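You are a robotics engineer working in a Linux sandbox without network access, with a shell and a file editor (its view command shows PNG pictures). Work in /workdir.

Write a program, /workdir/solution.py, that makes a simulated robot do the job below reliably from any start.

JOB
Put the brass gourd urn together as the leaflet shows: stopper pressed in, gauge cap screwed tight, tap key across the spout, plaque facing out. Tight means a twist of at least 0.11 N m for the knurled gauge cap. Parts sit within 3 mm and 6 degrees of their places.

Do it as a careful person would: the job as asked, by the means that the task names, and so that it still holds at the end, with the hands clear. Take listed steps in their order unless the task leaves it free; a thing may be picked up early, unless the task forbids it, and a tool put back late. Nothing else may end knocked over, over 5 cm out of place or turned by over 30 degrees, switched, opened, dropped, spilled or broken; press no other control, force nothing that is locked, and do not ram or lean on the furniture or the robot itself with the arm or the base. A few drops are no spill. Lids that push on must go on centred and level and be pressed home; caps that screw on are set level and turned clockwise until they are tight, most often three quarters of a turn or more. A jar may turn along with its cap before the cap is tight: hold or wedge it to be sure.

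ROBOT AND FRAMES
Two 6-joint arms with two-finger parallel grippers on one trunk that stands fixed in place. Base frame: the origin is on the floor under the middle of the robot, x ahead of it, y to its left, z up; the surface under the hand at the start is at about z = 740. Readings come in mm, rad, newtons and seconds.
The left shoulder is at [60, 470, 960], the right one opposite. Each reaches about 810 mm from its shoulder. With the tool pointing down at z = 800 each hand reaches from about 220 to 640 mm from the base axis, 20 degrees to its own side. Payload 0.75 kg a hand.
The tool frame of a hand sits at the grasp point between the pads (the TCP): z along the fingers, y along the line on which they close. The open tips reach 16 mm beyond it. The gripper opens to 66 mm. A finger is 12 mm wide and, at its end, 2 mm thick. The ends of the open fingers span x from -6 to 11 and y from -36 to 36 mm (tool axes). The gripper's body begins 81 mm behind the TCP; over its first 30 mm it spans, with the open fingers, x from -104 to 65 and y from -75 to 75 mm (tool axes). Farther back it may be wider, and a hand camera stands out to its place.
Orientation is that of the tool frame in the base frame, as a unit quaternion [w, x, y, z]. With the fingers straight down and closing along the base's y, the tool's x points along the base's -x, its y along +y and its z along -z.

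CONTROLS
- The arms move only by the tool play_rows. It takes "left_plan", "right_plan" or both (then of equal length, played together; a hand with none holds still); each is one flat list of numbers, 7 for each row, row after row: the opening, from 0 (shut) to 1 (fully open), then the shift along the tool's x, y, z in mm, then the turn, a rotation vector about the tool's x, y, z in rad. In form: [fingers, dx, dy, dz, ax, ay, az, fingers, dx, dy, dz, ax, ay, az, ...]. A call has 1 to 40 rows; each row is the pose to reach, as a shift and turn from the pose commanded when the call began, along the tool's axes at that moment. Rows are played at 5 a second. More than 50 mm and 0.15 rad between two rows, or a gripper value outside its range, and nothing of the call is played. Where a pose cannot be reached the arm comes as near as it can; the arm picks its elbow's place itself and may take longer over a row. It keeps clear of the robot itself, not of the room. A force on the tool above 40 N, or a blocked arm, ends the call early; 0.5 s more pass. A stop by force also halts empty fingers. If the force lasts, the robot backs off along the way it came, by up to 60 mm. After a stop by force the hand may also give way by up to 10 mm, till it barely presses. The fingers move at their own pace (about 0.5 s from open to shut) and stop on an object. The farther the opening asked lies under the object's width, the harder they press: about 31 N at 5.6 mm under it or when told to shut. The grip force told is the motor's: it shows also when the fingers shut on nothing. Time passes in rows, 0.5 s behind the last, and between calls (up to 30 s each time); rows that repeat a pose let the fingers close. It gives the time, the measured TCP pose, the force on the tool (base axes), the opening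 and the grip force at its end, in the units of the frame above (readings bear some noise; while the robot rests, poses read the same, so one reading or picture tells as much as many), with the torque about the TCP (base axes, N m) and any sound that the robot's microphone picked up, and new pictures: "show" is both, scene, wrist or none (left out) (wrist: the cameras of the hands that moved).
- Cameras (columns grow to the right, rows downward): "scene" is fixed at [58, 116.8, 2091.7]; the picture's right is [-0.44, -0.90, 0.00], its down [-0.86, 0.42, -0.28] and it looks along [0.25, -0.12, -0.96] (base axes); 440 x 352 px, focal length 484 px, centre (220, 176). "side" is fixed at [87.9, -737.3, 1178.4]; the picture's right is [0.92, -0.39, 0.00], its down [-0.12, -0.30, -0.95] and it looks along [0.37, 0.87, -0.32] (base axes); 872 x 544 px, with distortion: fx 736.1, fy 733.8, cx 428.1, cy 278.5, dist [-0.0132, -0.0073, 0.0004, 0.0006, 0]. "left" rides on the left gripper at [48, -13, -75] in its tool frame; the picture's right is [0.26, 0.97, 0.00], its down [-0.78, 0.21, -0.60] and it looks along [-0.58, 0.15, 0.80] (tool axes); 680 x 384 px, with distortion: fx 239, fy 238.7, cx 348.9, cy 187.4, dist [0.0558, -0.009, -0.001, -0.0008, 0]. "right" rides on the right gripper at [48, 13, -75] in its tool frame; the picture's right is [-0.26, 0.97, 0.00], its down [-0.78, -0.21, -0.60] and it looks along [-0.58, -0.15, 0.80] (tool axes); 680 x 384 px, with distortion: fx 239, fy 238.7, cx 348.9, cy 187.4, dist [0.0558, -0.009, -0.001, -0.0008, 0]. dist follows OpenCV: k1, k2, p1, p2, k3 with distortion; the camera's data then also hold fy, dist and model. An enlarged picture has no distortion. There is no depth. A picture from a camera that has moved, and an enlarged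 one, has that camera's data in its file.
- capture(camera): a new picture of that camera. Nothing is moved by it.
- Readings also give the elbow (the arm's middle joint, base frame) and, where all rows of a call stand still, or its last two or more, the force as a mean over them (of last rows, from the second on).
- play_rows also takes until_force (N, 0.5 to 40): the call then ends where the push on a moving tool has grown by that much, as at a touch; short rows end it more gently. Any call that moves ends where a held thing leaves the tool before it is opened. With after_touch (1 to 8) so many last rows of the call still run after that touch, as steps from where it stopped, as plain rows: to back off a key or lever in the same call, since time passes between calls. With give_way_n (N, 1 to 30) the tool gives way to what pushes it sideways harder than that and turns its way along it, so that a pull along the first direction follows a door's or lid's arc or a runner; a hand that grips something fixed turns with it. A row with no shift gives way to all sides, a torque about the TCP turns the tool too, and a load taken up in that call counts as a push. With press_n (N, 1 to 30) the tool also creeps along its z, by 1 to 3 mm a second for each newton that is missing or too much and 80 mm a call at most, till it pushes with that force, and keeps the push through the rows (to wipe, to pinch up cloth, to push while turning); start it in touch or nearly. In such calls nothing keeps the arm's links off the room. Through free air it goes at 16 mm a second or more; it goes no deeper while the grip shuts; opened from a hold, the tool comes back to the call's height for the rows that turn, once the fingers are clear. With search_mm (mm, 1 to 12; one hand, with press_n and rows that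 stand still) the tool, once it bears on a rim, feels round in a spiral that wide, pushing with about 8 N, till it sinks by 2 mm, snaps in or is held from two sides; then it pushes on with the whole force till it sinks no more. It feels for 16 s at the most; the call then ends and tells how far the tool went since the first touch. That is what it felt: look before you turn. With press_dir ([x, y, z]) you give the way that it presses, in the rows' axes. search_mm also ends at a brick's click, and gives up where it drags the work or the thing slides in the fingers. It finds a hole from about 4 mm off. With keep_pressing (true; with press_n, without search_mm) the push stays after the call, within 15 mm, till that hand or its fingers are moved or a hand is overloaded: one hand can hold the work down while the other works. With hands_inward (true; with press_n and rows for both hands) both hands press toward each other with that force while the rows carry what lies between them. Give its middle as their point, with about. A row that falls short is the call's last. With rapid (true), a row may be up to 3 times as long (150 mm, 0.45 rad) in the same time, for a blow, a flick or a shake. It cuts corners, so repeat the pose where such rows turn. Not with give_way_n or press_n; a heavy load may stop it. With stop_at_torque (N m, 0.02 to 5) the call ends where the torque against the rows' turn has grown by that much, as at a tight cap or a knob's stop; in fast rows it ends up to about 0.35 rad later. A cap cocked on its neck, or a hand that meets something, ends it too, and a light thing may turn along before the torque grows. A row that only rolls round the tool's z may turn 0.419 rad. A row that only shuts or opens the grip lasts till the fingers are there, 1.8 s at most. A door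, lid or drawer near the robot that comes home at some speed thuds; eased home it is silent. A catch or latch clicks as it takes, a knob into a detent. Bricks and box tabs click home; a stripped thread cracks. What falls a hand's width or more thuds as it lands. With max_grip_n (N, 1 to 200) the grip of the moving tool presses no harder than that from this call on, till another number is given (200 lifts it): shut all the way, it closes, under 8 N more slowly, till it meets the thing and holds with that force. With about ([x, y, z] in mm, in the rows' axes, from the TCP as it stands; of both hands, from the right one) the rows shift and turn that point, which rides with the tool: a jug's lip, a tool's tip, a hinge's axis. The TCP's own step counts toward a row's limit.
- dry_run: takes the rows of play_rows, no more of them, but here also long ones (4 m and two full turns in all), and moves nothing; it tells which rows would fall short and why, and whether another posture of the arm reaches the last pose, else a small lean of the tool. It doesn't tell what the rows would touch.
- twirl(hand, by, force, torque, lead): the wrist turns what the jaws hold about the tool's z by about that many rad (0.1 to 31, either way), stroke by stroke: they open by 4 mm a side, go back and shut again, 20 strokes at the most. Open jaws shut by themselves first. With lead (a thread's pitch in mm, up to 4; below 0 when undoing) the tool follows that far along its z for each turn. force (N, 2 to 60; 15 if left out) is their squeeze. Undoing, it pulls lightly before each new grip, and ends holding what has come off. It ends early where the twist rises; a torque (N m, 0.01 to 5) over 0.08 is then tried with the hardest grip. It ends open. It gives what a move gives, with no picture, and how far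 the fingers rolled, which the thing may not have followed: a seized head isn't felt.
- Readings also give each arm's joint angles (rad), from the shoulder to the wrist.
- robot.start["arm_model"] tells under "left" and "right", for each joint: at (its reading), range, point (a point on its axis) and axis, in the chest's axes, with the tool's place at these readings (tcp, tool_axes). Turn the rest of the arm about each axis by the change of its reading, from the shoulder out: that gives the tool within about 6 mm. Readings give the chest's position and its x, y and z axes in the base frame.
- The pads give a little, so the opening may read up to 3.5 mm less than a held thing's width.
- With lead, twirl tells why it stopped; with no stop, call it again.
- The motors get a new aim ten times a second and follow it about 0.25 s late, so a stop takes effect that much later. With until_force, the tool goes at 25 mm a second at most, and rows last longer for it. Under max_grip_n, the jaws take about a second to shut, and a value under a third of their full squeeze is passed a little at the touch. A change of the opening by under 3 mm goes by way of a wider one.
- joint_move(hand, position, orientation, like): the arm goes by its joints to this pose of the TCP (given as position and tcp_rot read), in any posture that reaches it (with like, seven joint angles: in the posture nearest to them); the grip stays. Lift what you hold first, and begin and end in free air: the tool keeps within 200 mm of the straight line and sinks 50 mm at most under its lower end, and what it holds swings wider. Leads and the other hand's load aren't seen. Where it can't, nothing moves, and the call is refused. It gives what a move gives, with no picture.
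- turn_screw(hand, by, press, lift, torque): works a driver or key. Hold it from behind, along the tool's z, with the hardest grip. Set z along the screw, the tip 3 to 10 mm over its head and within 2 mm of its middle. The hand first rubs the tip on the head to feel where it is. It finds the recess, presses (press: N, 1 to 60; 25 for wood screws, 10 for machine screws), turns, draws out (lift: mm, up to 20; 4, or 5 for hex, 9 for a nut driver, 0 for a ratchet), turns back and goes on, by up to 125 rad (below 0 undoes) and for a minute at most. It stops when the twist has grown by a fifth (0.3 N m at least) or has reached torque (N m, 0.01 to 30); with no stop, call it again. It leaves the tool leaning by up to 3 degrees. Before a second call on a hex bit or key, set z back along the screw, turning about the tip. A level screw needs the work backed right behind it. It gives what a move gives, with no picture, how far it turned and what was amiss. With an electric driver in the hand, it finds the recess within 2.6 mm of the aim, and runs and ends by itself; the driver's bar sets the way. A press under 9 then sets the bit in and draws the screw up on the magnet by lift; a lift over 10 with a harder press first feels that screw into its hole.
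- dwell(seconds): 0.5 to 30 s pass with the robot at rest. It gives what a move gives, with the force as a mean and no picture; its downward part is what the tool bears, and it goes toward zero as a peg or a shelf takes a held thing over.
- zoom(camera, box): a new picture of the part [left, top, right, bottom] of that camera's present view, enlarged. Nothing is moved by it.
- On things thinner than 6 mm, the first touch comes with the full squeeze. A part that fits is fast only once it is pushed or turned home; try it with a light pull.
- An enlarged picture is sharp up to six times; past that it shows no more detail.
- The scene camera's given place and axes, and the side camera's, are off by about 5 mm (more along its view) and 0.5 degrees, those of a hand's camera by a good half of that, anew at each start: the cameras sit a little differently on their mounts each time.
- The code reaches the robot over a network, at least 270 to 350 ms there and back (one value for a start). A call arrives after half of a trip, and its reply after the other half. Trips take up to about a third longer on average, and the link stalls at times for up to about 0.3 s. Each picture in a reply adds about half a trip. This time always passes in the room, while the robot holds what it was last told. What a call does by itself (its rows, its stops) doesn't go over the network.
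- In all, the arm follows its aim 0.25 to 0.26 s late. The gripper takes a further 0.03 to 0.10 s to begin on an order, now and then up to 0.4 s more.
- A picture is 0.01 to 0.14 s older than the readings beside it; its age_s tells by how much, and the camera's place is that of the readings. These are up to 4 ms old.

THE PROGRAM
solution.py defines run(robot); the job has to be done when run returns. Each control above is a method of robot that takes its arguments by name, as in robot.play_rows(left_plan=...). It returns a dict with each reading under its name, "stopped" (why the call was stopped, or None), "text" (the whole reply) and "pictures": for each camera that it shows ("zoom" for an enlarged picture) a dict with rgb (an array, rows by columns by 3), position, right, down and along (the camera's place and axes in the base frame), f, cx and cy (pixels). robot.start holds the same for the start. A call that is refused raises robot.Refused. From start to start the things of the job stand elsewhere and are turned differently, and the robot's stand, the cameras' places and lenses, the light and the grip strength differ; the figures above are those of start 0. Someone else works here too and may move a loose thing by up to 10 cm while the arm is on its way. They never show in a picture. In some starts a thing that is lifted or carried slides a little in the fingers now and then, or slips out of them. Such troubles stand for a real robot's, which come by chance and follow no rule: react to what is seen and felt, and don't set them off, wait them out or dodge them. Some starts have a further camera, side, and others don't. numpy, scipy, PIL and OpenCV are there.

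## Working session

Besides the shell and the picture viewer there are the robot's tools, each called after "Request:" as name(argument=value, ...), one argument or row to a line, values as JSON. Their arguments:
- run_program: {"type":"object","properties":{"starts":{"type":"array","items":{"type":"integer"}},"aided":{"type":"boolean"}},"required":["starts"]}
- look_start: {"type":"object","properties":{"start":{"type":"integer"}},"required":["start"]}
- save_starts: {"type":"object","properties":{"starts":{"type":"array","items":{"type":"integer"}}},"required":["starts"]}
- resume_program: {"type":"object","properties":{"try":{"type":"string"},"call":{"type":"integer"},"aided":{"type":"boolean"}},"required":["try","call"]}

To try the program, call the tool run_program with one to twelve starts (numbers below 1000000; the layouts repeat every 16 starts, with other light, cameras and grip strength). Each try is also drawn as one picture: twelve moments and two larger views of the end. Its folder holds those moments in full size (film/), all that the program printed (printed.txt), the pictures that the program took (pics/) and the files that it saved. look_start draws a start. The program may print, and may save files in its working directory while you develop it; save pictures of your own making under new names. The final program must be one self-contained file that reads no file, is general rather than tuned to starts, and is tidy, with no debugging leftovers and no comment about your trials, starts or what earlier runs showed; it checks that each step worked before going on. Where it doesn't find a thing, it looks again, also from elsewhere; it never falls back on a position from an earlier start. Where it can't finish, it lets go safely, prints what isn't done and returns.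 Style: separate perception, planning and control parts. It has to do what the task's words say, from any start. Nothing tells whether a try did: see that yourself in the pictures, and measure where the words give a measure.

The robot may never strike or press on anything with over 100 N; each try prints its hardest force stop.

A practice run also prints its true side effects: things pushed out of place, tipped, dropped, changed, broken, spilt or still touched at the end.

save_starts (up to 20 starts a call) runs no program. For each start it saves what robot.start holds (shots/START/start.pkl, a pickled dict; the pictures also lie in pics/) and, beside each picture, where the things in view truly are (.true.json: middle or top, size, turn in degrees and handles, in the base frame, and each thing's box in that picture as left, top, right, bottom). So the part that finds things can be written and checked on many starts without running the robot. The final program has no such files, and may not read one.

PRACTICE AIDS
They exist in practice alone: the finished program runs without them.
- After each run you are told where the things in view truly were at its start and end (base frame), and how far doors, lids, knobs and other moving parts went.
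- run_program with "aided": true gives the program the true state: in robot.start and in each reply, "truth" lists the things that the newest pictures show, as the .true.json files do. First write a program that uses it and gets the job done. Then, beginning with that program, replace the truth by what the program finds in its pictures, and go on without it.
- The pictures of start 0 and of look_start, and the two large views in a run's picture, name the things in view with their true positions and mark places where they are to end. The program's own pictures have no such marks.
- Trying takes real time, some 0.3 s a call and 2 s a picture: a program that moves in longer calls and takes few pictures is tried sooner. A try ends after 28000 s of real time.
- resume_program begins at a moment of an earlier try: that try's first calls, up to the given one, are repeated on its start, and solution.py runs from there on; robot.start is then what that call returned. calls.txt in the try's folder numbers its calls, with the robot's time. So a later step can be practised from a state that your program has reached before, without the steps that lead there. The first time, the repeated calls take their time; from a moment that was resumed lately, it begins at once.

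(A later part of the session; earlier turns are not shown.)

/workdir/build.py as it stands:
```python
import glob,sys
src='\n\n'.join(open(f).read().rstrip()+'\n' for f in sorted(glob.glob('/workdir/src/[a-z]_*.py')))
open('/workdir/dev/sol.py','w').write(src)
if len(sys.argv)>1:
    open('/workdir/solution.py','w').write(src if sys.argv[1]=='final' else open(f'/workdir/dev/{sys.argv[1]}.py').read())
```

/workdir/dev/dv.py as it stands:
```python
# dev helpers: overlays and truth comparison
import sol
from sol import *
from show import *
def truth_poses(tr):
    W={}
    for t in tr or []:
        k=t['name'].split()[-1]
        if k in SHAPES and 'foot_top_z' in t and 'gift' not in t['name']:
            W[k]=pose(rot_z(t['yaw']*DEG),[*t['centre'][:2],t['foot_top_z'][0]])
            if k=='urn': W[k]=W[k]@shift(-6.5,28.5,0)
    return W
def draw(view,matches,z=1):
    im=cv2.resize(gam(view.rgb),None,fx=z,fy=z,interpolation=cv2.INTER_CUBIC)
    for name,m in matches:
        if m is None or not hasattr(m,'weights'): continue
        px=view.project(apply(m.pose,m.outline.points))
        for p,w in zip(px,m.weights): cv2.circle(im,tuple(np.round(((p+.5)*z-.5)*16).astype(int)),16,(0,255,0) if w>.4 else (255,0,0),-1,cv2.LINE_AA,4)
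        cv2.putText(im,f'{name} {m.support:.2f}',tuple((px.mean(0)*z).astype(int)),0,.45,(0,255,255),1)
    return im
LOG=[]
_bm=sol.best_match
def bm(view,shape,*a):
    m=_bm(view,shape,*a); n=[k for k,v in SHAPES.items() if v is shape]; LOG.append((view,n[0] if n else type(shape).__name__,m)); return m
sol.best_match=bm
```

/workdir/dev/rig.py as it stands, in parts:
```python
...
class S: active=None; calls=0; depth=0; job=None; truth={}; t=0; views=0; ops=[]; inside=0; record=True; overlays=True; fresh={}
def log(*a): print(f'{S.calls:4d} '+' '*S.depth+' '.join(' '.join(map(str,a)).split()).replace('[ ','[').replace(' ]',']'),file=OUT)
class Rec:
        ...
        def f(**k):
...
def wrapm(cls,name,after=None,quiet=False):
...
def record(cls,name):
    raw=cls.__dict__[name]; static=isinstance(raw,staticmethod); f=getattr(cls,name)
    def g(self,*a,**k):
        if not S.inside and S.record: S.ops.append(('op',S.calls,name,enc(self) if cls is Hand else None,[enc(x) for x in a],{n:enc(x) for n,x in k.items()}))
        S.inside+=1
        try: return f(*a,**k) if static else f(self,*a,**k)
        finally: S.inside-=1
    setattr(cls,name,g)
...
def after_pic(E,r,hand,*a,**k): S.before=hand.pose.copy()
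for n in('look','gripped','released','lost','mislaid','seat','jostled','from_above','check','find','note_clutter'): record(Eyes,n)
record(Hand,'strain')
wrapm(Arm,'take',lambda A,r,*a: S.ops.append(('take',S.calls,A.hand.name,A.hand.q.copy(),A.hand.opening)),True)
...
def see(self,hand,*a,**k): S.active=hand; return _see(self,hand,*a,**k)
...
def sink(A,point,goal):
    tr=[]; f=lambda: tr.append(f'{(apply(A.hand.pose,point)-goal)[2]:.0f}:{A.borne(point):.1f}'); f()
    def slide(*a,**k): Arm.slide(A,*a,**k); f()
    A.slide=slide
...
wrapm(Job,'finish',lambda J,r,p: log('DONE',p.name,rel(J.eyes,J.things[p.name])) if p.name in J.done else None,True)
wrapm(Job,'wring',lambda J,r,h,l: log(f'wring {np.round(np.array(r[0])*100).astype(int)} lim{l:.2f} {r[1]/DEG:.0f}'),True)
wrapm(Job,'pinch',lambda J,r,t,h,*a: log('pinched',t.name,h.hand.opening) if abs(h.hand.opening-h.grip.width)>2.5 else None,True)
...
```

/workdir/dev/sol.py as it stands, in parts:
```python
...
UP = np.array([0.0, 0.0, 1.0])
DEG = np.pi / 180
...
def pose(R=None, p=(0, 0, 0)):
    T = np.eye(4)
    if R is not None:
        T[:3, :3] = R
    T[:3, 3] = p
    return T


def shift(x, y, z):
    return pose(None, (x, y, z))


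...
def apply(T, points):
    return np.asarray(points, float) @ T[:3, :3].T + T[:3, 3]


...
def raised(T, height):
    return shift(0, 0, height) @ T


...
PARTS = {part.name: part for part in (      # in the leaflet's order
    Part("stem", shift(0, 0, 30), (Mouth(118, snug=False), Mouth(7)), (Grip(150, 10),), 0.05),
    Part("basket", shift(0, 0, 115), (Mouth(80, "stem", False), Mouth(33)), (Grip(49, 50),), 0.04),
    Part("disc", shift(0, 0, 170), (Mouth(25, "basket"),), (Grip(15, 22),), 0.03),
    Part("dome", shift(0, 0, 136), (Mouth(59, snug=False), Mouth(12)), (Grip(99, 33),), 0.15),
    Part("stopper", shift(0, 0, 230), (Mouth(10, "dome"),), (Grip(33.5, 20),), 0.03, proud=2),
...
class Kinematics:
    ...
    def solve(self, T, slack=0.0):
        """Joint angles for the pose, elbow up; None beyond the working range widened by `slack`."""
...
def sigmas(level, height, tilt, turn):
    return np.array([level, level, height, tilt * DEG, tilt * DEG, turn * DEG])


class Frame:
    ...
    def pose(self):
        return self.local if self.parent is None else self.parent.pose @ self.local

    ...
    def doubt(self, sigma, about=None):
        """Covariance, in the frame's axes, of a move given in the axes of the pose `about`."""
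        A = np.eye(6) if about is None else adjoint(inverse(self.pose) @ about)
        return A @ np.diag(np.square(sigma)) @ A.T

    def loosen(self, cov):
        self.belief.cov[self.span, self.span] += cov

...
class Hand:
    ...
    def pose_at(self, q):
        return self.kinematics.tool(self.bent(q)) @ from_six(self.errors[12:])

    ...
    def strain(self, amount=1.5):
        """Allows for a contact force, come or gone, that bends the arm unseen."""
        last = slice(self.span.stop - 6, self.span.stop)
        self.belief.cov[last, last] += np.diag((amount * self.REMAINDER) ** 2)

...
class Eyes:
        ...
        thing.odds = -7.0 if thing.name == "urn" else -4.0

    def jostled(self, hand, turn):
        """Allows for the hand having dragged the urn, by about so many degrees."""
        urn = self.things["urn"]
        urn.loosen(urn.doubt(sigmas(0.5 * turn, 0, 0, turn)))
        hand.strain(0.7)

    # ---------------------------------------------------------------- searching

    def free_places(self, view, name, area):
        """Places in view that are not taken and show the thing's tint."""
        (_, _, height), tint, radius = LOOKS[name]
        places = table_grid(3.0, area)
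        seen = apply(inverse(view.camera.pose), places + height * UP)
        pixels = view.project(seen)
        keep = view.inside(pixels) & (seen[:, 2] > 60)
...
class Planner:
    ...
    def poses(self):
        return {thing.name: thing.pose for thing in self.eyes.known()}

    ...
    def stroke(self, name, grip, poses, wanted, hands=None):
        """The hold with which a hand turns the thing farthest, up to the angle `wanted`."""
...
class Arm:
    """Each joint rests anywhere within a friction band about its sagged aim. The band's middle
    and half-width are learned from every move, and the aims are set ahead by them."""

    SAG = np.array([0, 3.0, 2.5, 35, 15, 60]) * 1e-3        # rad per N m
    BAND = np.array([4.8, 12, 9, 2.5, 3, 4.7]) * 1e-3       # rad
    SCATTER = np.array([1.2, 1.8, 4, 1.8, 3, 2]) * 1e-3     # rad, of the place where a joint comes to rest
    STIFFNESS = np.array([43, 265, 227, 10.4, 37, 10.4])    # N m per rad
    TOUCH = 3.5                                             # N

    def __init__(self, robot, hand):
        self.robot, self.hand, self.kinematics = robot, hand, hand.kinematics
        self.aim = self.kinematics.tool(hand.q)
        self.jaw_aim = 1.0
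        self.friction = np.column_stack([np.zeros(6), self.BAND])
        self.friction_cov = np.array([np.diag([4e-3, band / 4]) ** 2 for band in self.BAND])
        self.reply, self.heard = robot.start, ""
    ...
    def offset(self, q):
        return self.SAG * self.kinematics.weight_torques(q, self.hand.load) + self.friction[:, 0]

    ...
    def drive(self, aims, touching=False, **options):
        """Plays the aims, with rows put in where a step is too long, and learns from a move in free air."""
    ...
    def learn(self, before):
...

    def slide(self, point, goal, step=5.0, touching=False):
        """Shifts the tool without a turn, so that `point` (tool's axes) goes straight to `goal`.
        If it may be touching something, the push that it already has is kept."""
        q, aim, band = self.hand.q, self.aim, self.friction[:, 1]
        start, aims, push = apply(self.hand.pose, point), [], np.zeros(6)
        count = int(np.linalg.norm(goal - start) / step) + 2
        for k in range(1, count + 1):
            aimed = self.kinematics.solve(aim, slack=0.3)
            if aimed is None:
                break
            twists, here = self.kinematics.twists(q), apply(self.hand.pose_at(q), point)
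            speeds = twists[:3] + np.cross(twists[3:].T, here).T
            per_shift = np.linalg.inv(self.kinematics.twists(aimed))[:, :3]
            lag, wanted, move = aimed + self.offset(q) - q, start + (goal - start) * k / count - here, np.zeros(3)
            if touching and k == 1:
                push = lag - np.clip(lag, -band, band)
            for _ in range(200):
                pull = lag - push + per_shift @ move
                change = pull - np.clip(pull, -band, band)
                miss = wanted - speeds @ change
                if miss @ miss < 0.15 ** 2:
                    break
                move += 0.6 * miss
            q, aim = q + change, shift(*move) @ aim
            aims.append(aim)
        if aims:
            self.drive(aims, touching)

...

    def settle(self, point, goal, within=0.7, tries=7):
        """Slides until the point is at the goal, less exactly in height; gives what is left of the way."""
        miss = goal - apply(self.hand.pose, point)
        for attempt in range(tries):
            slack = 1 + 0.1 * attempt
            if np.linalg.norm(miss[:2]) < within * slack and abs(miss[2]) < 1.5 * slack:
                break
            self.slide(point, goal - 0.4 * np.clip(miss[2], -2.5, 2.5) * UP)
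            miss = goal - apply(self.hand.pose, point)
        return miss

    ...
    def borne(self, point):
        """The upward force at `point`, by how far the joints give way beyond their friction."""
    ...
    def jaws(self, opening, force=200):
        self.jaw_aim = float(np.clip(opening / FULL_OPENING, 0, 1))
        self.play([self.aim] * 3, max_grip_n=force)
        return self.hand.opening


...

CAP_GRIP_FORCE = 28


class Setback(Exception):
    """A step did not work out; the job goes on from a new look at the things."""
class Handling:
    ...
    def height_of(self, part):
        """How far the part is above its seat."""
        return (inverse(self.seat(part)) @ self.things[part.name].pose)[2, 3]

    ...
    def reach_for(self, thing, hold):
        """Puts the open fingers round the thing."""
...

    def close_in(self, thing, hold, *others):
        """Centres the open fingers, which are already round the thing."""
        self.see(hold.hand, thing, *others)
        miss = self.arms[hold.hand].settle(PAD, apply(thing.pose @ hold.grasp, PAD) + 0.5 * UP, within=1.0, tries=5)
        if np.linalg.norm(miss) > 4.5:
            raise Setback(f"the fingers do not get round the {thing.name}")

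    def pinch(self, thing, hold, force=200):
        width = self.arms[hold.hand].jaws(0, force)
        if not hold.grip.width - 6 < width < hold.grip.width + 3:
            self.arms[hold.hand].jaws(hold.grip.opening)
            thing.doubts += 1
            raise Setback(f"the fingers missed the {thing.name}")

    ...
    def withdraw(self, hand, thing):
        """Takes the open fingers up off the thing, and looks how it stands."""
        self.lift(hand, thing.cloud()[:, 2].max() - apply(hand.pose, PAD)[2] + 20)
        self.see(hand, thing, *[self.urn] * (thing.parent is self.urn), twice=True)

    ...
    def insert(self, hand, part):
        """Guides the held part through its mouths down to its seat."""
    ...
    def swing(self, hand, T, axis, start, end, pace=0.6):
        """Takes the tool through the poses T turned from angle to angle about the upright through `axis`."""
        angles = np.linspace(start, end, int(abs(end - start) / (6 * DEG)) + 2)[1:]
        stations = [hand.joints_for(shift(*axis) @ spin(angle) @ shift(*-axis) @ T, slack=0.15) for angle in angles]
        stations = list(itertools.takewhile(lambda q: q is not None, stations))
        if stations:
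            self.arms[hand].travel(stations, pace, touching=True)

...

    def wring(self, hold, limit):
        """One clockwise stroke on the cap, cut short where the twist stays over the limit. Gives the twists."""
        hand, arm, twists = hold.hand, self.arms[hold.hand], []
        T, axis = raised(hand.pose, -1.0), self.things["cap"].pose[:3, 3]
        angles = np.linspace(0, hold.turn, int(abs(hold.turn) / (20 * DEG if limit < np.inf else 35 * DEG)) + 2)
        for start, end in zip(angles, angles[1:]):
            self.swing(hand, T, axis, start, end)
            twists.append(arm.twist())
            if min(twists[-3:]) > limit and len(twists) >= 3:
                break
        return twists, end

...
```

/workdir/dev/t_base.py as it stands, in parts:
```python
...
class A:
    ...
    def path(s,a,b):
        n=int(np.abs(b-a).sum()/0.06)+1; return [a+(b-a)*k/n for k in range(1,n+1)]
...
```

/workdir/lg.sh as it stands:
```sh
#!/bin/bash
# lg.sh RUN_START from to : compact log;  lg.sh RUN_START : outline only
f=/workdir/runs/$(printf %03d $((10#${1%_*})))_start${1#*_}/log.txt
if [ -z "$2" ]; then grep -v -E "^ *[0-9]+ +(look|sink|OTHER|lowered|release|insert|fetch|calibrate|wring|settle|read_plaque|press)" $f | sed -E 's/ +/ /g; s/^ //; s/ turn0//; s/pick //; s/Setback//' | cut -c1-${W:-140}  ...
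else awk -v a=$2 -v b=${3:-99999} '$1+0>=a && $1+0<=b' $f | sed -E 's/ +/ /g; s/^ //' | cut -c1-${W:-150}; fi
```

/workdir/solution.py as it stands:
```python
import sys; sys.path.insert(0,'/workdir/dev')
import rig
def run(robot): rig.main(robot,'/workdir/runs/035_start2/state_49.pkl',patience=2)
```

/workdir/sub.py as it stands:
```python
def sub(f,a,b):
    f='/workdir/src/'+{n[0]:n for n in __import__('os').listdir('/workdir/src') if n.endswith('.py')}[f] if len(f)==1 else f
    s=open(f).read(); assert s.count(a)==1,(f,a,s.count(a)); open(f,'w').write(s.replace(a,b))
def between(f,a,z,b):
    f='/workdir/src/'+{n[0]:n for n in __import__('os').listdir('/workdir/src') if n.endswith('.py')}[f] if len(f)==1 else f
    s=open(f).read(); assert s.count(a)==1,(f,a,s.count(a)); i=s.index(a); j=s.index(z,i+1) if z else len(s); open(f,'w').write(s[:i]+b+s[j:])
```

```bash
cd /workdir && ./lg.sh 36_2 444 737 | grep -E "wring|OTHER|settle|pinch" | cut -c1-110 | sed -E 's/ (urn|cap|dome|key|tube|stopper|plaque|stand|rack)\.[0-9]+//g'; ./lg.sh 36_2 737 778 | cut -c1-130; grep -c zoom runs/036_start2/calls.txt; python -c "
import cv2; i=cv2.imread('runs/036_start2/film.png'); print(i.shape); h=i.shape[0]; cv2.imwrite('/tmp/m.png',i[int(h*.55):])"
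```

```text
444 OTHER cap- dH0.1 seat[-0.1 0.9 3.3][0 0] e[1.1 -0. -1.4]
447 OTHER cap- dH0.0 seat[0. 0.3 4.1][0 0] e[0.6 -0.3 -0.6]
460 wring [0 -12] liminf -60
469 wring [-17 -12] liminf -60
479 wring [1 -12] liminf -60
487 wring [-6 -15] liminf -60
495 wring [0 -7] liminf -60
503 wring [-18 -6] liminf -60
514 wring [-9 -9] liminf -60
523 wring [-6 -9] liminf -60
532 wring [-7 -9] liminf -60
542 wring [-1 -10] liminf -60
550 wring [2 -14] liminf -60
559 settle [-0.6 -0.9 -3.7]
562 wring [-7 -8] liminf -60
571 settle [0.4 1.1 -2.]
574 wring [-5 0] liminf -60
582 wring [-4 -15] liminf -60
593 wring [-8 -9] liminf -60
602 settle [-0.2 -0.6 -2.7]
605 wring [-9 -17] liminf -60
614 wring [-12 -15] liminf -60
623 wring [-6 -5] liminf -60
632 wring [4 17] liminf -60
641 settle [-0.2 -0.3 -4.4]
646 wring [29 3 15 3] lim0.06 -60
649 OTHER cap- dH0.1 seat[-0.1 0. 1.1][0 0] e[-0.5 -1.1 0.5]
659 wring [33 10 27] lim0.06 -45
662 OTHER cap- dH0.0 seat[-0.1 0. 1.][0 0] e[-0.8 -0.2 0.4]
669 wring [30 19 28] lim0.06 -45
672 OTHER cap- dH0.0 seat[-0.1 0. 1.][0 0] e[-1. -0.2 0.3]
678 wring [41 17 26] lim0.06 -45
681 OTHER cap- dH0.0 seat[-0.1 0.1 0.9][0 0] e[-0.1 -0.8 0.3]
689 wring [33 21 37] lim0.06 -45
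692 OTHER cap- dH0.0 seat[-0.1 0.1 0.9][0 0] e[-0.6 0.1 0.2]
699 wring [19 23 31] lim0.06 -45
702 OTHER cap- dH0.0 seat[-0.1 0.1 0.8][0 0] e[-0.5 0.2 0.2]
710 wring [33 16 35] lim0.06 -45
713 OTHER cap- dH0.0 seat[-0.1 0.1 0.8][0 0] e[0.4 0.1 0.2]
721 wring [34 10 27] lim0.06 -45
724 OTHER cap- dH0.0 seat[-0.1 0.1 0.8][0 0] e[0.1 0.1 0.1]
731 wring [30 9 29] lim0.06 -45
734 OTHER cap- dH0.0 seat[-0.1 0.1 0.8][0 0] e[0.1 0.1 0.1]
737 OTHER cap- dH0.0 seat[-0.1 0.1 0.8][0 0] e[0.1 0.1 0.1]
737 OTHER urn.68 dome.80 cap- stopper.67 dH0.0 seat[-0.1 0.1 0.8][0 0] e[0.1 0.1 0.1]
737 DONE cap seat[-0.1 0.1 0.8][0 0] e[0.1 0.1 0.1]
737 fetch plaque
737 read_plaque
737 pick plaque left q0.50 tilt53 turn0
742 look urn.68 rack.97 plaque.94 stand.86 dH0.5
743 OTHER urn.49 plaque.76 stand.71 dH0.3
745 look urn.61 rack.98 plaque.90 stand.76 dH0.2
747 look urn.55 plaque.74 stand.64 dH0.3
750 look urn.68 rack.89 plaque.84 stand.81 dH0.3 in[1 0 0] t52/0
751 OTHER urn.49 plaque.82 stand.73 dH0.2 in[1 0 0] t52/0
751 insert left plaque
753 look urn.71 plaque.86 stand.71 dH1.0 seat[0.8 0.3 42.5][4 -1 0] in[1 0 0] t52/0 e[-0.1 2.6 0.3]
754 OTHER urn.49 dome.51 tube.88 plaque- cap.78 dH1.3 seat[1.1 0.4 42.4][4 -1 0] in[1 0 0] t52/0 e[-0.2 2.4 0.2]
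760 look urn.71 plaque.83 stand.64 dH0.1 seat[0.1 -0.8 19.4][4 0 0] in[1 0 0] t52/0 e[0.6 2.8 0.2]
761 OTHER urn.48 tube.86 plaque- stand.73 cap.81 dH0.3 seat[0.1 -0.9 19.4][4 0 0] in[1 0 0] t52/0 e[0.6 2.8 0.3]
765 sink 10:-0.3 5:-0.7 1:-0.0
766 look urn.73 plaque.86 stand.67 dH0.4 seat[-0.8 -0.8 10.2][4 0 0] in[1 0 0] t52/0 e[0.9 2.7 -0.]
766 lowered -1.1
771 sink 13:-0.2 5:-0.6 3:-0.8 3:-0.3 3:-0.2 3:0.8
772 look urn.67 plaque.85! stand.64 dH0.1 seat[-0.3 0.4 1.][0 0 0] in[1 0 0] t54/4 e[0.8 2.6 -0.2]
772 lowered 1.0
772 release left
775 look urn.67 rack.86 plaque.90 stand.71 dH0.2 seat[-0.7 0.3 0.9][0 0 0] e[0.9 2.9 -0.2]
776 OTHER urn.46 tube.83 plaque- stand.76 dH0.3 seat[-0.7 0.3 0.9][0 0 0] e[0.9 2.8 -0.2]
776 DONE plaque seat[-0.7 0.3 0.9][0 0 0] e[0.9 2.8 -0.2]
776 leave
778 end sim 1355.2 real 1354 setbacks 0 left []
259
(1000, 1280, 3)
```

View /tmp/m.png

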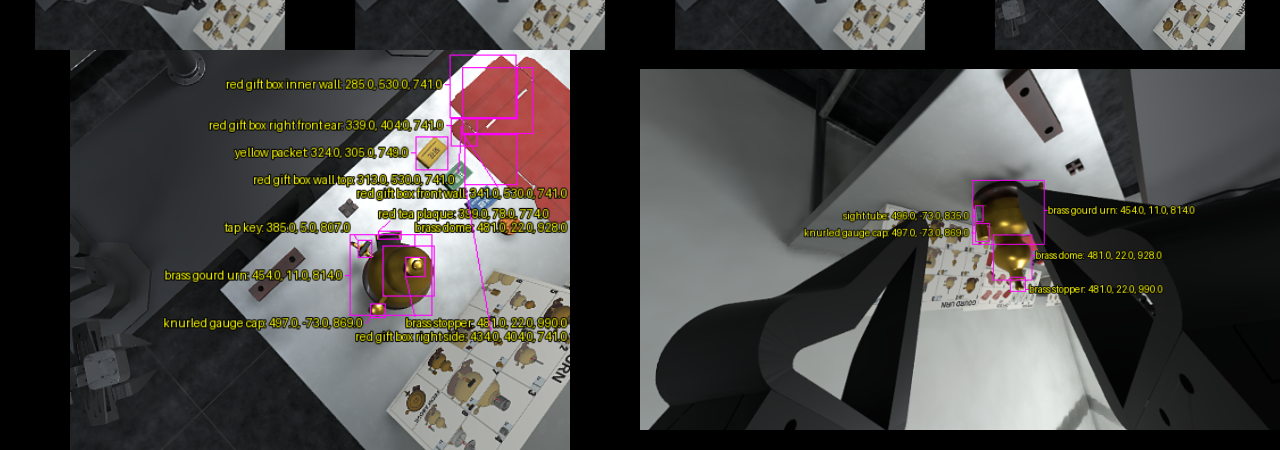

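```bash
cd /workdir && python - <<'F'
import sys; sys.path.insert(0,'/workdir')
from sub import *
between('h','    def slide(self, point','    def settle(','''    def slide(self, point, goal, step=5.0, touching=False, pushing=False):
        """Shifts the tool without a turn, so that `point` (tool's axes) goes straight to `goal`; tells whether it
        got most of the way. When `pushing`, it adds to the push that it already has."""
        before, q, aim, band = self.hand.q, self.hand.q, self.aim, self.friction[:, 1]
        start, aims, push = apply(self.hand.pose, point), [], np.zeros(6)
        count = int(np.linalg.norm(goal - start) / step) + 2
        for k in range(1, count + 1):
            aimed = self.kinematics.solve(aim, slack=0.3)
            if aimed is None:
                break
            twists, here = self.kinematics.twists(q), apply(self.hand.pose_at(q), point)
            speeds = twists[:3] + np.cross(twists[3:].T, here).T
            per_shift = np.linalg.inv(self.kinematics.twists(aimed))[:, :3]
            lag, wanted, move = aimed + self.offset(q) - q, start + (goal - start) * k / count - here, np.zeros(3)
            if pushing and k == 1:
                push = lag - np.clip(lag, -band, band)
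            for _ in range(200):
                pull = lag - push + per_shift @ move
                change = pull - np.clip(pull, -band, band)
                miss = wanted - speeds @ change
                if miss @ miss < 0.15 ** 2:
                    break
                move += 0.6 * miss
            q, aim = q + change, shift(*move) @ aim
            aims.append(aim)
        self.drive(aims, touching=True)
        went = (apply(self.hand.pose, point) - start) @ (goal - start) > 0.7 * np.sum((goal - start) ** 2)
        if not touching or went and not pushing:
            self.learn(before)
        return went

    def sink(self, point, goal):
        """Slides down in short steps, until the point is at the goal or the tool is borne up."""
        stalls = 0
        for _ in range(int((apply(self.hand.pose, point) - goal)[2] / 9) + 4):
            height = (apply(self.hand.pose, point) - goal)[2]
            if height < 1.2 or stalls > 2 or stalls and self.borne(point) > self.TOUCH:
                break
            below = goal + (height - height / np.ceil(height / 9)) * UP
            stalls = 0 if self.slide(point, below, step=4, touching=True, pushing=stalls > 0) else stalls + 1

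''')
sub('h','TOUCH = 3.5 ','TOUCH = 3.0 ')
between('i','    def wring(self, hold, limit):',None,'''    def wring(self, hold):
        """One clockwise stroke on the cap, cut short once it resists. Gives the angle gone and the highest twist."""
        hand, twists = hold.hand, []
        T, axis = raised(hand.pose, -1.0), self.things["cap"].pose[:3, 3]
        low = self.height_of(PARTS["cap"]) < CAP_LOW
        angles = np.linspace(0, hold.turn, int(abs(hold.turn) / (22 * DEG if low else 65 * DEG)) + 2)
        for start, end in zip(angles, angles[1:]):
            self.swing(hand, T, axis, start, end)
            twists.append(self.arms[hand].twist())
            if np.sum(np.array(twists) > FIRM_TWIST) >= 2:
                break
        return end, max(twists)

    def screw_cap(self):
        """Turns the cap, stroke by stroke, until it is down on its collar and resists; tells whether it got there."""
        part, cap = PARTS["cap"], self.things["cap"]
        hold = self.planner.stroke("cap", part.grips[0], self.planner.poses(), -120 * DEG)
        if hold.hand is None:
            raise Setback("no hand can turn the cap")
        hand, firm_strokes, turned, turned_low = hold.hand, 0, 0.0, 0.0
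        self.reach_for(cap, hold)
        while True:
            self.pinch(cap, hold, CAP_GRIP_FORCE)
            angle, twist = self.wring(hold)
            self.arms[hand].jaws(hold.grip.opening)
            self.eyes.jostled(hand, 3 if twist > FIRM_TWIST else 1)
            if twist > FIRM_TWIST:
                self.see(hand, cap, self.urn, twice=True)
            low, turned = self.height_of(part) < CAP_LOW, turned - angle
            turned_low -= low * angle
            firm_strokes = firm_strokes + 1 if low and twist > FIRM_TWIST else 0
            tight = firm_strokes >= 3 or turned_low * CAP_LEAD > 1.7 * CAP_LOW
            if tight or not low and self.height_of(part) > part.proud + 1.5 - 0.6 * CAP_LEAD * turned:
                break
            self.swing(hand, cap.pose @ hold.grasp, cap.pose[:3, 3], angle, 0, pace=1.0)
            self.close_in(cap, hold)
        self.withdraw(hand, cap)
        return tight
''')
sub('i','''CAP_GRIP_FORCE = 28
''','''CAP_GRIP_FORCE = 28             # N: the pads slip at well over twice the twist that is asked for
CAP_LEAD = 1.35 / (2 * np.pi)   # mm per rad
CAP_LOW = 1.7                   # mm above its seat: from here on the cap may come tight
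FIRM_TWIST = 0.22               # N m, with the wrist's friction
''')
sub('i','''    def close_in(self, thing, hold, *others):
        """Centres the open fingers, which are already round the thing."""
        self.see(hold.hand, thing, *others)
''','''    def close_in(self, thing, hold):
        """Centres the open fingers, which are already round the thing."""
        self.see(hold.hand, thing)
''')
sub('i','''            self.eyes.jostled(hand, 3 if twist > FIRM_TWIST else 1)
''','''            self.eyes.jostled(hand, 3 if twist > FIRM_TWIST else 1)
            cap.loosen(cap.doubt(sigmas(0.1, 0.25, 0.2, 0)))
''')
r='/workdir/dev/rig.py'
sub(r,"""wrapm(Job,'wring',lambda J,r,h,l: log(f'wring {np.round(np.array(r[0])*100).astype(int)} lim{l:.2f} {r[1]/DEG:.0f}'),True)""",
"""wrapm(Job,'wring',lambda J,r,h: log(f'wring {r[1]*100:.0f} {r[0]/DEG:.0f} h{J.height_of(PARTS["cap"]):.1f}',f'true{(S.truth["cap"]["yaw"]-S.truth["urn"]["yaw"])%360:.0f}' if 'cap' in S.truth else ''),True)""")
sub(r,"def slide(*a,**k): Arm.slide(A,*a,**k); f()","def slide(*a,**k): r=Arm.slide(A,*a,**k); f(); return r")
sub(r,"record(Hand,'strain')","record(Hand,'strain')")
sub('i','''            self.eyes.jostled(hand, 3 if twist > FIRM_TWIST else 1)
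            cap.loosen(cap.doubt(sigmas(0.1, 0.25, 0.2, 0)))
''','''            self.eyes.wrung(hand, 3 if twist > FIRM_TWIST else 1)
''')
between('f','    def jostled(self','    # ---------------------------------------------------------------- searching','''    def wrung(self, hand, turn):
        """Allows for a stroke that has lowered the cap and dragged the urn by about so many degrees."""
        urn, cap = self.things["urn"], self.things["cap"]
        urn.loosen(urn.doubt(sigmas(0.5 * turn, 0, 0, turn)))
        cap.loosen(cap.doubt(sigmas(0.1, 0.3, 0.2, 0)))
        hand.strain(0.7)

''')
sub(r,"'jostled'","'wrung'")
F
python build.py t_run && python -c "
import sys; sys.path.insert(0,'dev'); import rig"
```

```text
(no output)
```

Request:
run_program(
  starts=[0,4,5,7],
  aided=true,
)

```text
start 0: the program ran to its end; ended at 1221 s after 730 calls; force stops 0; side effects: none; picture: runs/037_start0/film.png
truly, at the start (base frame, mm): brass gourd urn middle [478.0, 39.0, 814.0], turned 176.0 degrees; riser stem middle [555.0, 247.0, 822.0], turned 122.0 degrees; herb basket middle [420.0, 219.0, 767.0], turned 10.0 degrees; spreader disc middle [318.0, 227.0, 748.0], turned 139.0 degrees; brass dome middle [481.0, -155.0, 792.0], turned -34.0 degrees; tap key middle [284.0, -75.0, 767.0], turned -90.0 degrees; sight tube middle [284.0, -175.0, 789.0], turned 90.0 degrees; red tea plaque middle [284.0, 110.0, 766.0], turned -90.0 degrees; brass stopper middle [371.0, -169.0, 759.0], turned 67.0 degrees; knurled gauge cap middle [316.0, -16.0, 758.0], turned 158.0 degrees; yellow packet middle [324.0, 355.0, 749.0], turned -86.0 degrees; green packet middle [409.0, 355.0, 749.0], turned -90.0 degrees; blue packet middle [494.0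, 355.0, 749.0], turned -94.0 degrees; gourd urn leaflet middle [731.0, 87.0, 873.0], turned -82.0 degrees; orange tin middle [579.0, 360.0, 749.0], turned -90.0 degrees; red gift box right front ear middle [339.0, 454.0, 741.0], turned to -0.0 degrees (shut 90.0, open 0.0)
truly, at the end (base frame, mm): brass gourd urn middle [461.0, 57.0, 814.0], turned -160.0 degrees; riser stem middle [477.0, 32.0, 852.0], turned 23.0 degrees; herb basket middle [477.0, 32.0, 882.0], turned 59.0 degrees; spreader disc middle [478.0, 31.0, 918.0], turned -133.0 degrees; brass dome middle [476.0, 33.0, 928.0], turned 88.0 degrees; tap key middle [443.0, 125.0, 807.0], turned -161.0 degrees; sight tube middle [385.0, 1.0, 835.0], turned 12.0 degrees; red tea plaque middle [518.0, 123.0, 774.0], turned 156.0 degrees; brass stopper middle [476.0, 33.0, 990.0], turned -13.0 degrees; knurled gauge cap middle [386.0, 0.0, 869.0], turned -161.0 degrees; yellow packet middle [324.0, 355.0, 749.0], turned -86.0 degrees; red gift box right front ear middle [339.0, 454.0, 741.0], turned to -0.0 degrees (shut 90.0, open 0.0); green packet middle [409.0, 355.0, 749.0], turned -90.0 degrees; red gift box right side middle [434.0, 454.0, 741.0], turned to 0.0 degrees (shut 90.0, open 0.0); red gift box inner wall middle [285.0, 580.0, 741.0], turned to -0.0 degrees (shut 90.0, open 0.0); red gift box wall top middle [312.0, 580.0, 741.0], turned to -0.0 degrees (shut 90.0, open 0.0)
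truly, parts that move: red gift box right front ear turns from 90 (shut) to 0 (open) degrees: -0 at the start, -0 to -0 on the way, -0 at the end; red gift box inner wall turns from 90 (shut) to 0 (open) degrees: -0 at the start, -0 to -0 on the way, -0 at the end; red gift box right side turns from 90 (shut) to 0 (open) degrees: 0 at the start, 0 to 0 on the way, 0 at the end; red gift box wall top turns from 90 (shut) to 0 (open) degrees: -0 at the start, -0 to -0 on the way, -0 at the end; red gift box right back ear turns from 90 (shut) to 0 (open) degrees: 0 at the start, 0 to 0 on the way, 0 at the end; red gift box right lid wing turns from 90 (shut) to 0 (open) degrees: 0 at the start, 0 to 0 on the way, 0 at the end
Setback: stopped in row 23 (left hand): the held thing left the tool; the commanded pose is now the measured one
Setback: stopped in row 24 (left hand): the held thing left the tool; the commanded pose is now the measured one
The urn is put together.

start 4: the program ran to its end; ended at 682 s after 482 calls; force stops 0; side effects: none; picture: runs/037_start4/film.png
truly, at the start (base frame, mm): brass gourd urn middle [436.0, 19.0, 814.0], turned -90.0 degrees; riser stem middle [462.0, 178.0, 822.0], turned 3.0 degrees; herb basket middle [561.0, 230.0, 767.0], turned 95.0 degrees; spreader disc middle [336.0, 189.0, 748.0], turned -150.0 degrees; brass dome middle [583.0, -169.0, 792.0], turned 76.0 degrees; tap key middle [284.0, -75.0, 767.0], turned -90.0 degrees; sight tube middle [284.0, -175.0, 789.0], turned 90.0 degrees; red tea plaque middle [284.0, 110.0, 766.0], turned -90.0 degrees; brass stopper middle [429.0, -194.0, 759.0], turned -31.0 degrees; knurled gauge cap middle [626.0, 10.0, 758.0], turned -47.0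 degrees; yellow packet middle [324.0, 355.0, 749.0], turned -86.0 degrees; green packet middle [409.0, 355.0, 749.0], turned -90.0 degrees; blue packet middle [494.0, 355.0, 749.0], turned -94.0 degrees; red gift box right front ear middle [339.0, 454.0, 741.0], turned to -0.0 degrees (shut 90.0, open 0.0); orange tin middle [579.0, 360.0, 749.0], turned -90.0 degrees; red gift box right side middle [434.0, 454.0, 741.0], turned to 0.0 degrees (shut 90.0, open 0.0)
truly, at the end (base frame, mm): brass gourd urn middle [436.0, 20.0, 814.0], turned -87.0 degrees; riser stem middle [465.0, 27.0, 852.0], turned -50.0 degrees; herb basket middle [465.0, 27.0, 882.0], turned 42.0 degrees; spreader disc middle [465.0, 28.0, 918.0], turned 29.0 degrees; brass dome middle [464.0, 28.0, 928.0], turned 113.0 degrees; tap key middle [366.0, 23.0, 807.0], turned -86.0 degrees; sight tube middle [470.0, -67.0, 835.0], turned -4.0 degrees; red tea plaque middle [284.0, 110.0, 766.0], turned -90.0 degrees; brass stopper middle [464.0, 28.0, 990.0], turned -76.0 degrees; knurled gauge cap middle [626.0, 10.0, 758.0], turned -47.0 degrees; yellow packet middle [324.0, 355.0, 749.0], turned -86.0 degrees; red gift box right front ear middle [339.0, 454.0, 741.0], turned to -0.0 degrees (shut 90.0, open 0.0); green packet middle [409.0, 355.0, 749.0], turned -90.0 degrees; red gift box inner wall middle [285.0, 580.0, 741.0], turned to -0.0 degrees (shut 90.0, open 0.0); red gift box wall top middle [313.0, 580.0, 741.0], turned to -0.0 degrees (shut 90.0, open 0.0); red gift box front wall middle [341.0, 580.0, 741.0], turned to -0.0 degrees (shut 90.0, open 0.0)
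truly, parts that move: red gift box right front ear turns from 90 (shut) to 0 (open) degrees: -0 at the start, -0 to -0 on the way, -0 at the end; red gift box right side turns from 90 (shut) to 0 (open) degrees: 0 at the start, 0 to 0 on the way, 0 at the end; red gift box inner wall turns from 90 (shut) to 0 (open) degrees: -0 at the start, -0 to -0 on the way, -0 at the end; red gift box wall top turns from 90 (shut) to 0 (open) degrees: -0 at the start, -0 to -0 on the way, -0 at the end; red gift box front wall turns from 90 (shut) to 0 (open) degrees: -0 at the start, -0 to -0 on the way, -0 at the end; red gift box right back ear turns from 90 (shut) to 0 (open) degrees: 0 at the start, 0 to 0 on the way, 0 at the end; red gift box right lid wing turns from 90 (shut) to 0 (open) degrees: 0 at the start, 0 to 0 on the way, 0 at the end
Setback: the urn is not where it should be
Setback: no hand can fit the cap
Setback: no hand can fit the cap
Setback: no hand can fit the cap
Setback: no hand can fit the cap

start 5: the program ran to its end; ended at 1303 s after 824 calls; force stops 0; side effects: none; picture: runs/037_start5/film.png
truly, at the start (base frame, mm): brass gourd urn middle [500.0, -28.0, 814.0], turned -84.0 degrees; riser stem middle [624.0, 221.0, 822.0], turned 118.0 degrees; herb basket middle [462.0, 140.0, 767.0], turned 146.0 degrees; spreader disc middle [345.0, 182.0, 748.0], turned -67.0 degrees; brass dome middle [581.0, -217.0, 792.0], turned 178.0 degrees; tap key middle [334.0, -125.0, 767.0], turned -90.0 degrees; sight tube middle [334.0, -225.0, 789.0], turned 90.0 degrees; red tea plaque middle [334.0, 60.0, 766.0], turned -90.0 degrees; brass stopper middle [464.0, -235.0, 759.0], turned 148.0 degrees; knurled gauge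 cap middle [333.0, -15.0, 758.0], turned 30.0 degrees; yellow packet middle [374.0, 305.0, 749.0], turned -86.0 degrees; green packet middle [459.0, 305.0, 749.0], turned -90.0 degrees; blue packet middle [544.0, 305.0, 749.0], turned -94.0 degrees; red gift box right front ear middle [389.0, 404.0, 741.0], turned to -0.0 degrees (shut 90.0, open 0.0); red gift box right side middle [484.0, 404.0, 741.0], turned to 0.0 degrees (shut 90.0, open 0.0); orange tin middle [629.0, 310.0, 749.0], turned -90.0 degrees
truly, at the end (base frame, mm): brass gourd urn middle [497.0, -36.0, 814.0], turned -92.0 degrees; riser stem middle [527.0, -32.0, 852.0], turned 79.0 degrees; herb basket middle [527.0, -33.0, 882.0], turned 75.0 degrees; spreader disc middle [527.0, -33.0, 918.0], turned -4.0 degrees; brass dome middle [526.0, -31.0, 928.0], turned 140.0 degrees; tap key middle [428.0, -28.0, 807.0], turned -89.0 degrees; sight tube middle [523.0, -127.0, 835.0], turned -134.0 degrees; red tea plaque middle [457.0, 41.0, 774.0], turned -137.0 degrees; brass stopper middle [526.0, -31.0, 990.0], turned 118.0 degrees; knurled gauge cap middle [523.0, -127.0, 869.0], turned 63.0 degrees; red gift box right front ear middle [389.0, 404.0, 741.0], turned to -0.0 degrees (shut 90.0, open 0.0); red gift box inner wall middle [335.0, 530.0, 741.0], turned to -0.0 degrees (shut 90.0, open 0.0); red gift box wall top middle [363.0, 530.0, 741.0], turned to -0.0 degrees (shut 90.0, open 0.0); yellow packet middle [374.0, 305.0, 749.0], turned -86.0 degrees; red gift box front wall middle [391.0, 530.0, 741.0], turned to -0.0 degrees (shut 90.0, open 0.0); red gift box right side middle [484.0, 404.0, 741.0], turned to 0.0 degrees (shut 90.0, open 0.0)
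truly, parts that move: red gift box right front ear turns from 90 (shut) to 0 (open) degrees: -0 at the start, -0 to -0 on the way, -0 at the end; red gift box right side turns from 90 (shut) to 0 (open) degrees: 0 at the start, 0 to 0 on the way, 0 at the end; red gift box inner wall turns from 90 (shut) to 0 (open) degrees: -0 at the start, -0 to -0 on the way, -0 at the end; red gift box wall top turns from 90 (shut) to 0 (open) degrees: -0 at the start, -0 to -0 on the way, -0 at the end; red gift box front wall turns from 90 (shut) to 0 (open) degrees: -0 at the start, -0 to -0 on the way, -0 at the end; red gift box right back ear turns from 90 (shut) to 0 (open) degrees: 0 at the start, 0 to 0 on the way, 0 at the end; red gift box right lid wing turns from 90 (shut) to 0 (open) degrees: 0 at the start, 0 to 0 on the way, 0 at the end
Setback: the tube is not where it should be
Setback: the tube is not where it should be
Setback: the fingers do not get round the cap
The urn is put together.

start 7: the program ran to its end; ended at 1256 s after 766 calls; force stops 0; side effects: none; picture: runs/037_start7/film.png
truly, at the start (base frame, mm): brass gourd urn middle [526.0, -9.0, 814.0], turned -96.0 degrees; riser stem middle [573.0, 168.0, 822.0], turned -2.0 degrees; herb basket middle [462.0, 191.0, 767.0], turned -115.0 degrees; spreader disc middle [324.0, -17.0, 748.0], turned 169.0 degrees; brass dome middle [603.0, -209.0, 792.0], turned 119.0 degrees; tap key middle [334.0, -125.0, 767.0], turned -90.0 degrees; sight tube middle [334.0, -225.0, 789.0], turned 90.0 degrees; red tea plaque middle [334.0, 60.0, 766.0], turned -90.0 degrees; brass stopper middle [424.0, -182.0, 759.0], turned 65.0 degrees; knurled gauge cap middle [405.0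, -242.0, 758.0], turned -121.0 degrees; yellow packet middle [374.0, 305.0, 749.0], turned -86.0 degrees; green packet middle [459.0, 305.0, 749.0], turned -90.0 degrees; blue packet middle [544.0, 305.0, 749.0], turned -94.0 degrees; red gift box right front ear middle [389.0, 404.0, 741.0], turned to -0.0 degrees (shut 90.0, open 0.0); red gift box right side middle [484.0, 404.0, 741.0], turned to 0.0 degrees (shut 90.0, open 0.0); orange tin middle [629.0, 310.0, 749.0], turned -90.0 degrees
truly, at the end (base frame, mm): brass gourd urn middle [522.0, -15.0, 814.0], turned -106.0 degrees; riser stem middle [551.0, -17.0, 852.0], turned -81.0 degrees; herb basket middle [552.0, -18.0, 882.0], turned 179.0 degrees; spreader disc middle [551.0, -17.0, 918.0], turned 168.0 degrees; brass dome middle [551.0, -16.0, 928.0], turned 70.0 degrees; tap key middle [457.0, 11.0, 807.0], turned -106.0 degrees; sight tube middle [525.0, -109.0, 835.0], turned 176.0 degrees; red tea plaque middle [503.0, 71.0, 774.0], turned -151.0 degrees; brass stopper middle [551.0, -16.0, 990.0], turned 8.0 degrees; knurled gauge cap middle [524.0, -109.0, 869.0], turned 162.0 degrees; red gift box right front ear middle [389.0, 404.0, 741.0], turned to -0.0 degrees (shut 90.0, open 0.0); red gift box inner wall middle [335.0, 530.0, 741.0], turned to -0.0 degrees (shut 90.0, open 0.0); red gift box wall top middle [362.0, 530.0, 741.0], turned to -0.0 degrees (shut 90.0, open 0.0); yellow packet middle [374.0, 305.0, 749.0], turned -86.0 degrees; red gift box front wall middle [390.0, 530.0, 741.0], turned to -0.0 degrees (shut 90.0, open 0.0); green packet middle [459.0, 305.0, 749.0], turned -90.0 degrees
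truly, parts that move: red gift box right front ear turns from 90 (shut) to 0 (open) degrees: -0 at the start, -0 to -0 on the way, -0 at the end; red gift box right side turns from 90 (shut) to 0 (open) degrees: 0 at the start, 0 to 0 on the way, 0 at the end; red gift box inner wall turns from 90 (shut) to 0 (open) degrees: -0 at the start, -0 to -0 on the way, -0 at the end; red gift box wall top turns from 90 (shut) to 0 (open) degrees: -0 at the start, -0 to -0 on the way, -0 at the end; red gift box front wall turns from 90 (shut) to 0 (open) degrees: -0 at the start, -0 to -0 on the way, -0 at the end; red gift box right back ear turns from 90 (shut) to 0 (open) degrees: 0 at the start, 0 to 0 on the way, 0 at the end
The urn is put together.
```

```bash
cd /workdir; for s in 0 4 5 7; do echo "== $s"; ./lg.sh 37_$s; done
```

```text
== 0
4 survey|30 urn_turn 117|30 turn_urn 2.04|44 STOPPED stopped in row 23 (left hand): the held thing left the tool; the commanded pose is now the measured one|44 !! Stopped('stopped in row 23 (left hand): the held thing left the tool; the commanded pose is now the measured one')|44 free_hands|47 survey|62 find urn True [488.4 25.4 740.] 0.59 0.86 0.87 0.84 0.72|62 above leaflet.78 dome.85 rack.90 stand.80 basket.78 disc.84 stem.81 stopper.66 cap.59 key.86 tube.87 plaque.84 urn.72|62 turn_urn 1.10|77 STOPPED stopped in row 24 (left hand): the held thing left the tool; the commanded pose is now the measured one|77 !! Stopped('stopped in row 24 (left hand): the held thing left the tool; the commanded pose is now the measured one')|77 free_hands|80 survey|95 find urn True [483.9 38.6 740.] 0.61 0.85 0.87 0.83 0.72|95 above leaflet.76 dome.85 rack.90 stand.79 basket.78 disc.84 stem.81 stopper.66 cap.61 key.85 tube.87 plaque.83 urn.72|95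 stem left q0.90 tilt32|172 DONE stem seat[-0.4 1.6 -0.1][0 0] e[0.6 0.3 0.4]|172 basket left q0.91 tilt23|229 DONE basket seat[-0.3 0.8 0.2][0 0] e[0.4 0.9 0.7]|229 disc left q0.91 tilt28|270 DONE disc seat[-0.8 1.9 0.3][0 0] e[1.2 0.1 0.8]|270 dome right q0.61 tilt45|342 DONE dome seat[0.2 -1.6 0.3][0 0] e[0. 2.1 0.3]|342 stopper right q0.78 tilt45|375 EXTRA {'heard': 'snap'}|380 DONE stopper seat[0.4 -1.4 0.6][0 0] e[0.1 1.9 -0.1]|380 key left q0.57 tilt28|421 DONE key seat[-0.1 0.8 -0.1][0 0 -1] e[-0.3 -0. 0.2]|421 tube right q0.89 tilt38|477 DONE tube seat[0.1 -0.6 0.5][0 0] e[0.1 -1.6 0.6]|477 cap right q0.94 tilt28|523 screw_cap|625 DONE cap seat[-0. -0. 0.2][0 0] e[-0.5 -0.2 -0.3]|629 plaque turned round|631 plaque left q0.58 tilt28|728 DONE plaque seat[0.2 1.7 -0.6][0 0 0] e[-0.4 -0.9 -1.9]|728 leave|730 end sim 1220.7 real 1449 setbacks 2 left []
== 4
4 survey|29 urn_turn 25|29 turn_urn 0.43|49 stem left q0.97 tilt32|115 DONE stem seat[0.2 0.8 0.6][0 0] e[0.3 0.1 1.1]|115 basket left q1.00 tilt28|166 DONE basket seat[1.3 1.1 -0.1][0 0] e[-0. 0.9 0.4]|166 disc left q0.96 tilt28|211 DONE disc seat[1.5 1. 0.1][0 0] e[1. 0.7 0.6]|211 dome right q0.91 tilt38|277 DONE dome seat[0.7 0.3 -0.1][0 0] e[0.7 -0. -0.1]|277 stopper right q0.91 tilt38|310 EXTRA {'heard': 'snap'}|315 DONE stopper seat[-0.1 -0.3 0.4][0 0] e[0.2 0.3 -0.3]|315 key right q1.00 tilt28|341 !! ('the urn is not where it should be')|341 free_hands|344 survey|360 find urn True [468. 21.5 740.] 0.72 0.82 0.82 0.75 0.70|360 above leaflet.79 urn.32 rack.94 stand.72 cap.82 tube.82 plaque.75 Shape.70|384 DONE key seat[-0. 0.7 -0.1][0 0 0] e[0.4 0.6 -0.9]|384 tube right q0.91 tilt32|432 DONE tube seat[0.8 -0.2 0.4][0 0] e[-1.3 -1.7 0.6]|432 !! ('no hand can fit the cap')|432 free_hands|434 survey|450 above leaflet.78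 urn.72 rack.95 stand.72 cap.81 plaque.75|450 !! ('no hand can fit the cap')|450 free_hands|452 survey|466 above leaflet.78 urn.73 rack.95 stand.73 cap.83 plaque.74|466 !! ('no hand can fit the cap')|466 free_hands|468 survey|482 above leaflet.79 urn.72 rack.95 stand.72 cap.83 plaque.74|482 !! ('no hand can fit the cap')|482 dev stop|482 end sim 673.3 real 856 setbacks 5 left ['cap', 'plaque']
== 5
4 survey|28 urn_turn 0|28 stem left q0.78 tilt53|168 DONE stem seat[0.9 -0.1 0.6][0 0] e[-0.5 1.3 1.1]|168 basket left q0.85 tilt45|244 DONE basket seat[1.6 0.6 -0.4][0 0] e[-0.3 0.9 0.1]|244 disc left q0.83 tilt45|283 DONE disc seat[1.8 1. -0.1][0 0] e[0.1 0.9 0.4]|283 dome right q0.85 tilt45|348 DONE dome seat[-0.7 -0. 0.7][0 0] e[-0.2 2.2 0.7]|348 stopper right q0.88 tilt38|380 EXTRA {'heard': 'snap'}|386 DONE stopper seat[-0.9 0.2 1.][0 0] e[0.1 1.5 0.3]|386 key right q1.00 tilt28|423 DONE key seat[-0.1 -0.1 0.2][0 -1 1] e[-0.4 0.3 0.5]|423 tube right q1.00 tilt28|471 !! ('the tube is not where it should be')|471 free_hands|477 survey|491 above leaflet.79 urn.72 rack.82 stand.77 cap.85 plaque.82|519 !! ('the tube is not where it should be')|519 free_hands|524 survey|538 above leaflet.80 urn.71 rack.79 stand.78 cap.87 plaque.79|568 inspect tube|581 DONE tube seat[-0.7 0.5 0.9][0 0] e[-0.5 0.2 0.9]|581 cap right q0.88 tilt32|622 screw_cap|662 !! ('the fingers do not get round the cap')|662 free_hands|665 survey|679 above leaflet.81 urn.72 rack.77 stand.78 plaque.80|679 screw_cap|786 DONE cap seat[-0. 0. 0.2][0 0] e[-0.8 0.1 -0.3]|790 plaque left q0.43 tilt28|822 DONE plaque seat[0.4 0.4 0.6][0 0 0] e[0.3 1.1 -0.5]|822 leave|824 end sim 1302.5 real 1561 setbacks 3 left []
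== 7
4 survey|30 urn_turn 0|30 stem left q0.71 tilt53|159 DONE stem seat[0.7 0.7 -0.1][0 0] e[-0.4 1.1 0.4]|159 basket left q0.85 tilt45|240 DONE basket seat[1.9 1. -0.4][0 0] e[-0.2 0.4 0.1]|240 disc right q0.83 tilt45|245 plaque turned round|331 DONE disc seat[0.3 0.8 -0.3][0 0] e[-0.1 0. 0.2]|331 dome right q0.78 tilt53|395 DONE dome seat[-0.6 -0. 0.1][0 0] e[-1.1 1.5 0.1]|395 stopper right q0.79 tilt45|444 EXTRA {'heard': 'snap'}|449 DONE stopper seat[-0.8 -0.3 0.3][0 0] e[-0. 1.4 -0.4]|449 key right q0.85 tilt38|486 DONE key seat[-0.4 0. 0.1][0 0 0] e[-0.6 0.7 0.3]|486 tube right q1.00 tilt28|534 DONE tube seat[-0.3 -0.2 -0.1][0 1] e[-1.1 -0.2 -0.1]|534 cap right q1.00 tilt28|582 screw_cap|728 DONE cap seat[0. 0. 0.1][0 0] e[0.7 -0.4 -0.4]|728 plaque left q0.88 tilt28|764 DONE plaque seat[-0.8 1.3 0.2][1 0 0] e[0.6 -0.5 -1.]|764 leave|766 end sim 1255.9 real 1490 setbacks 0 left []
```

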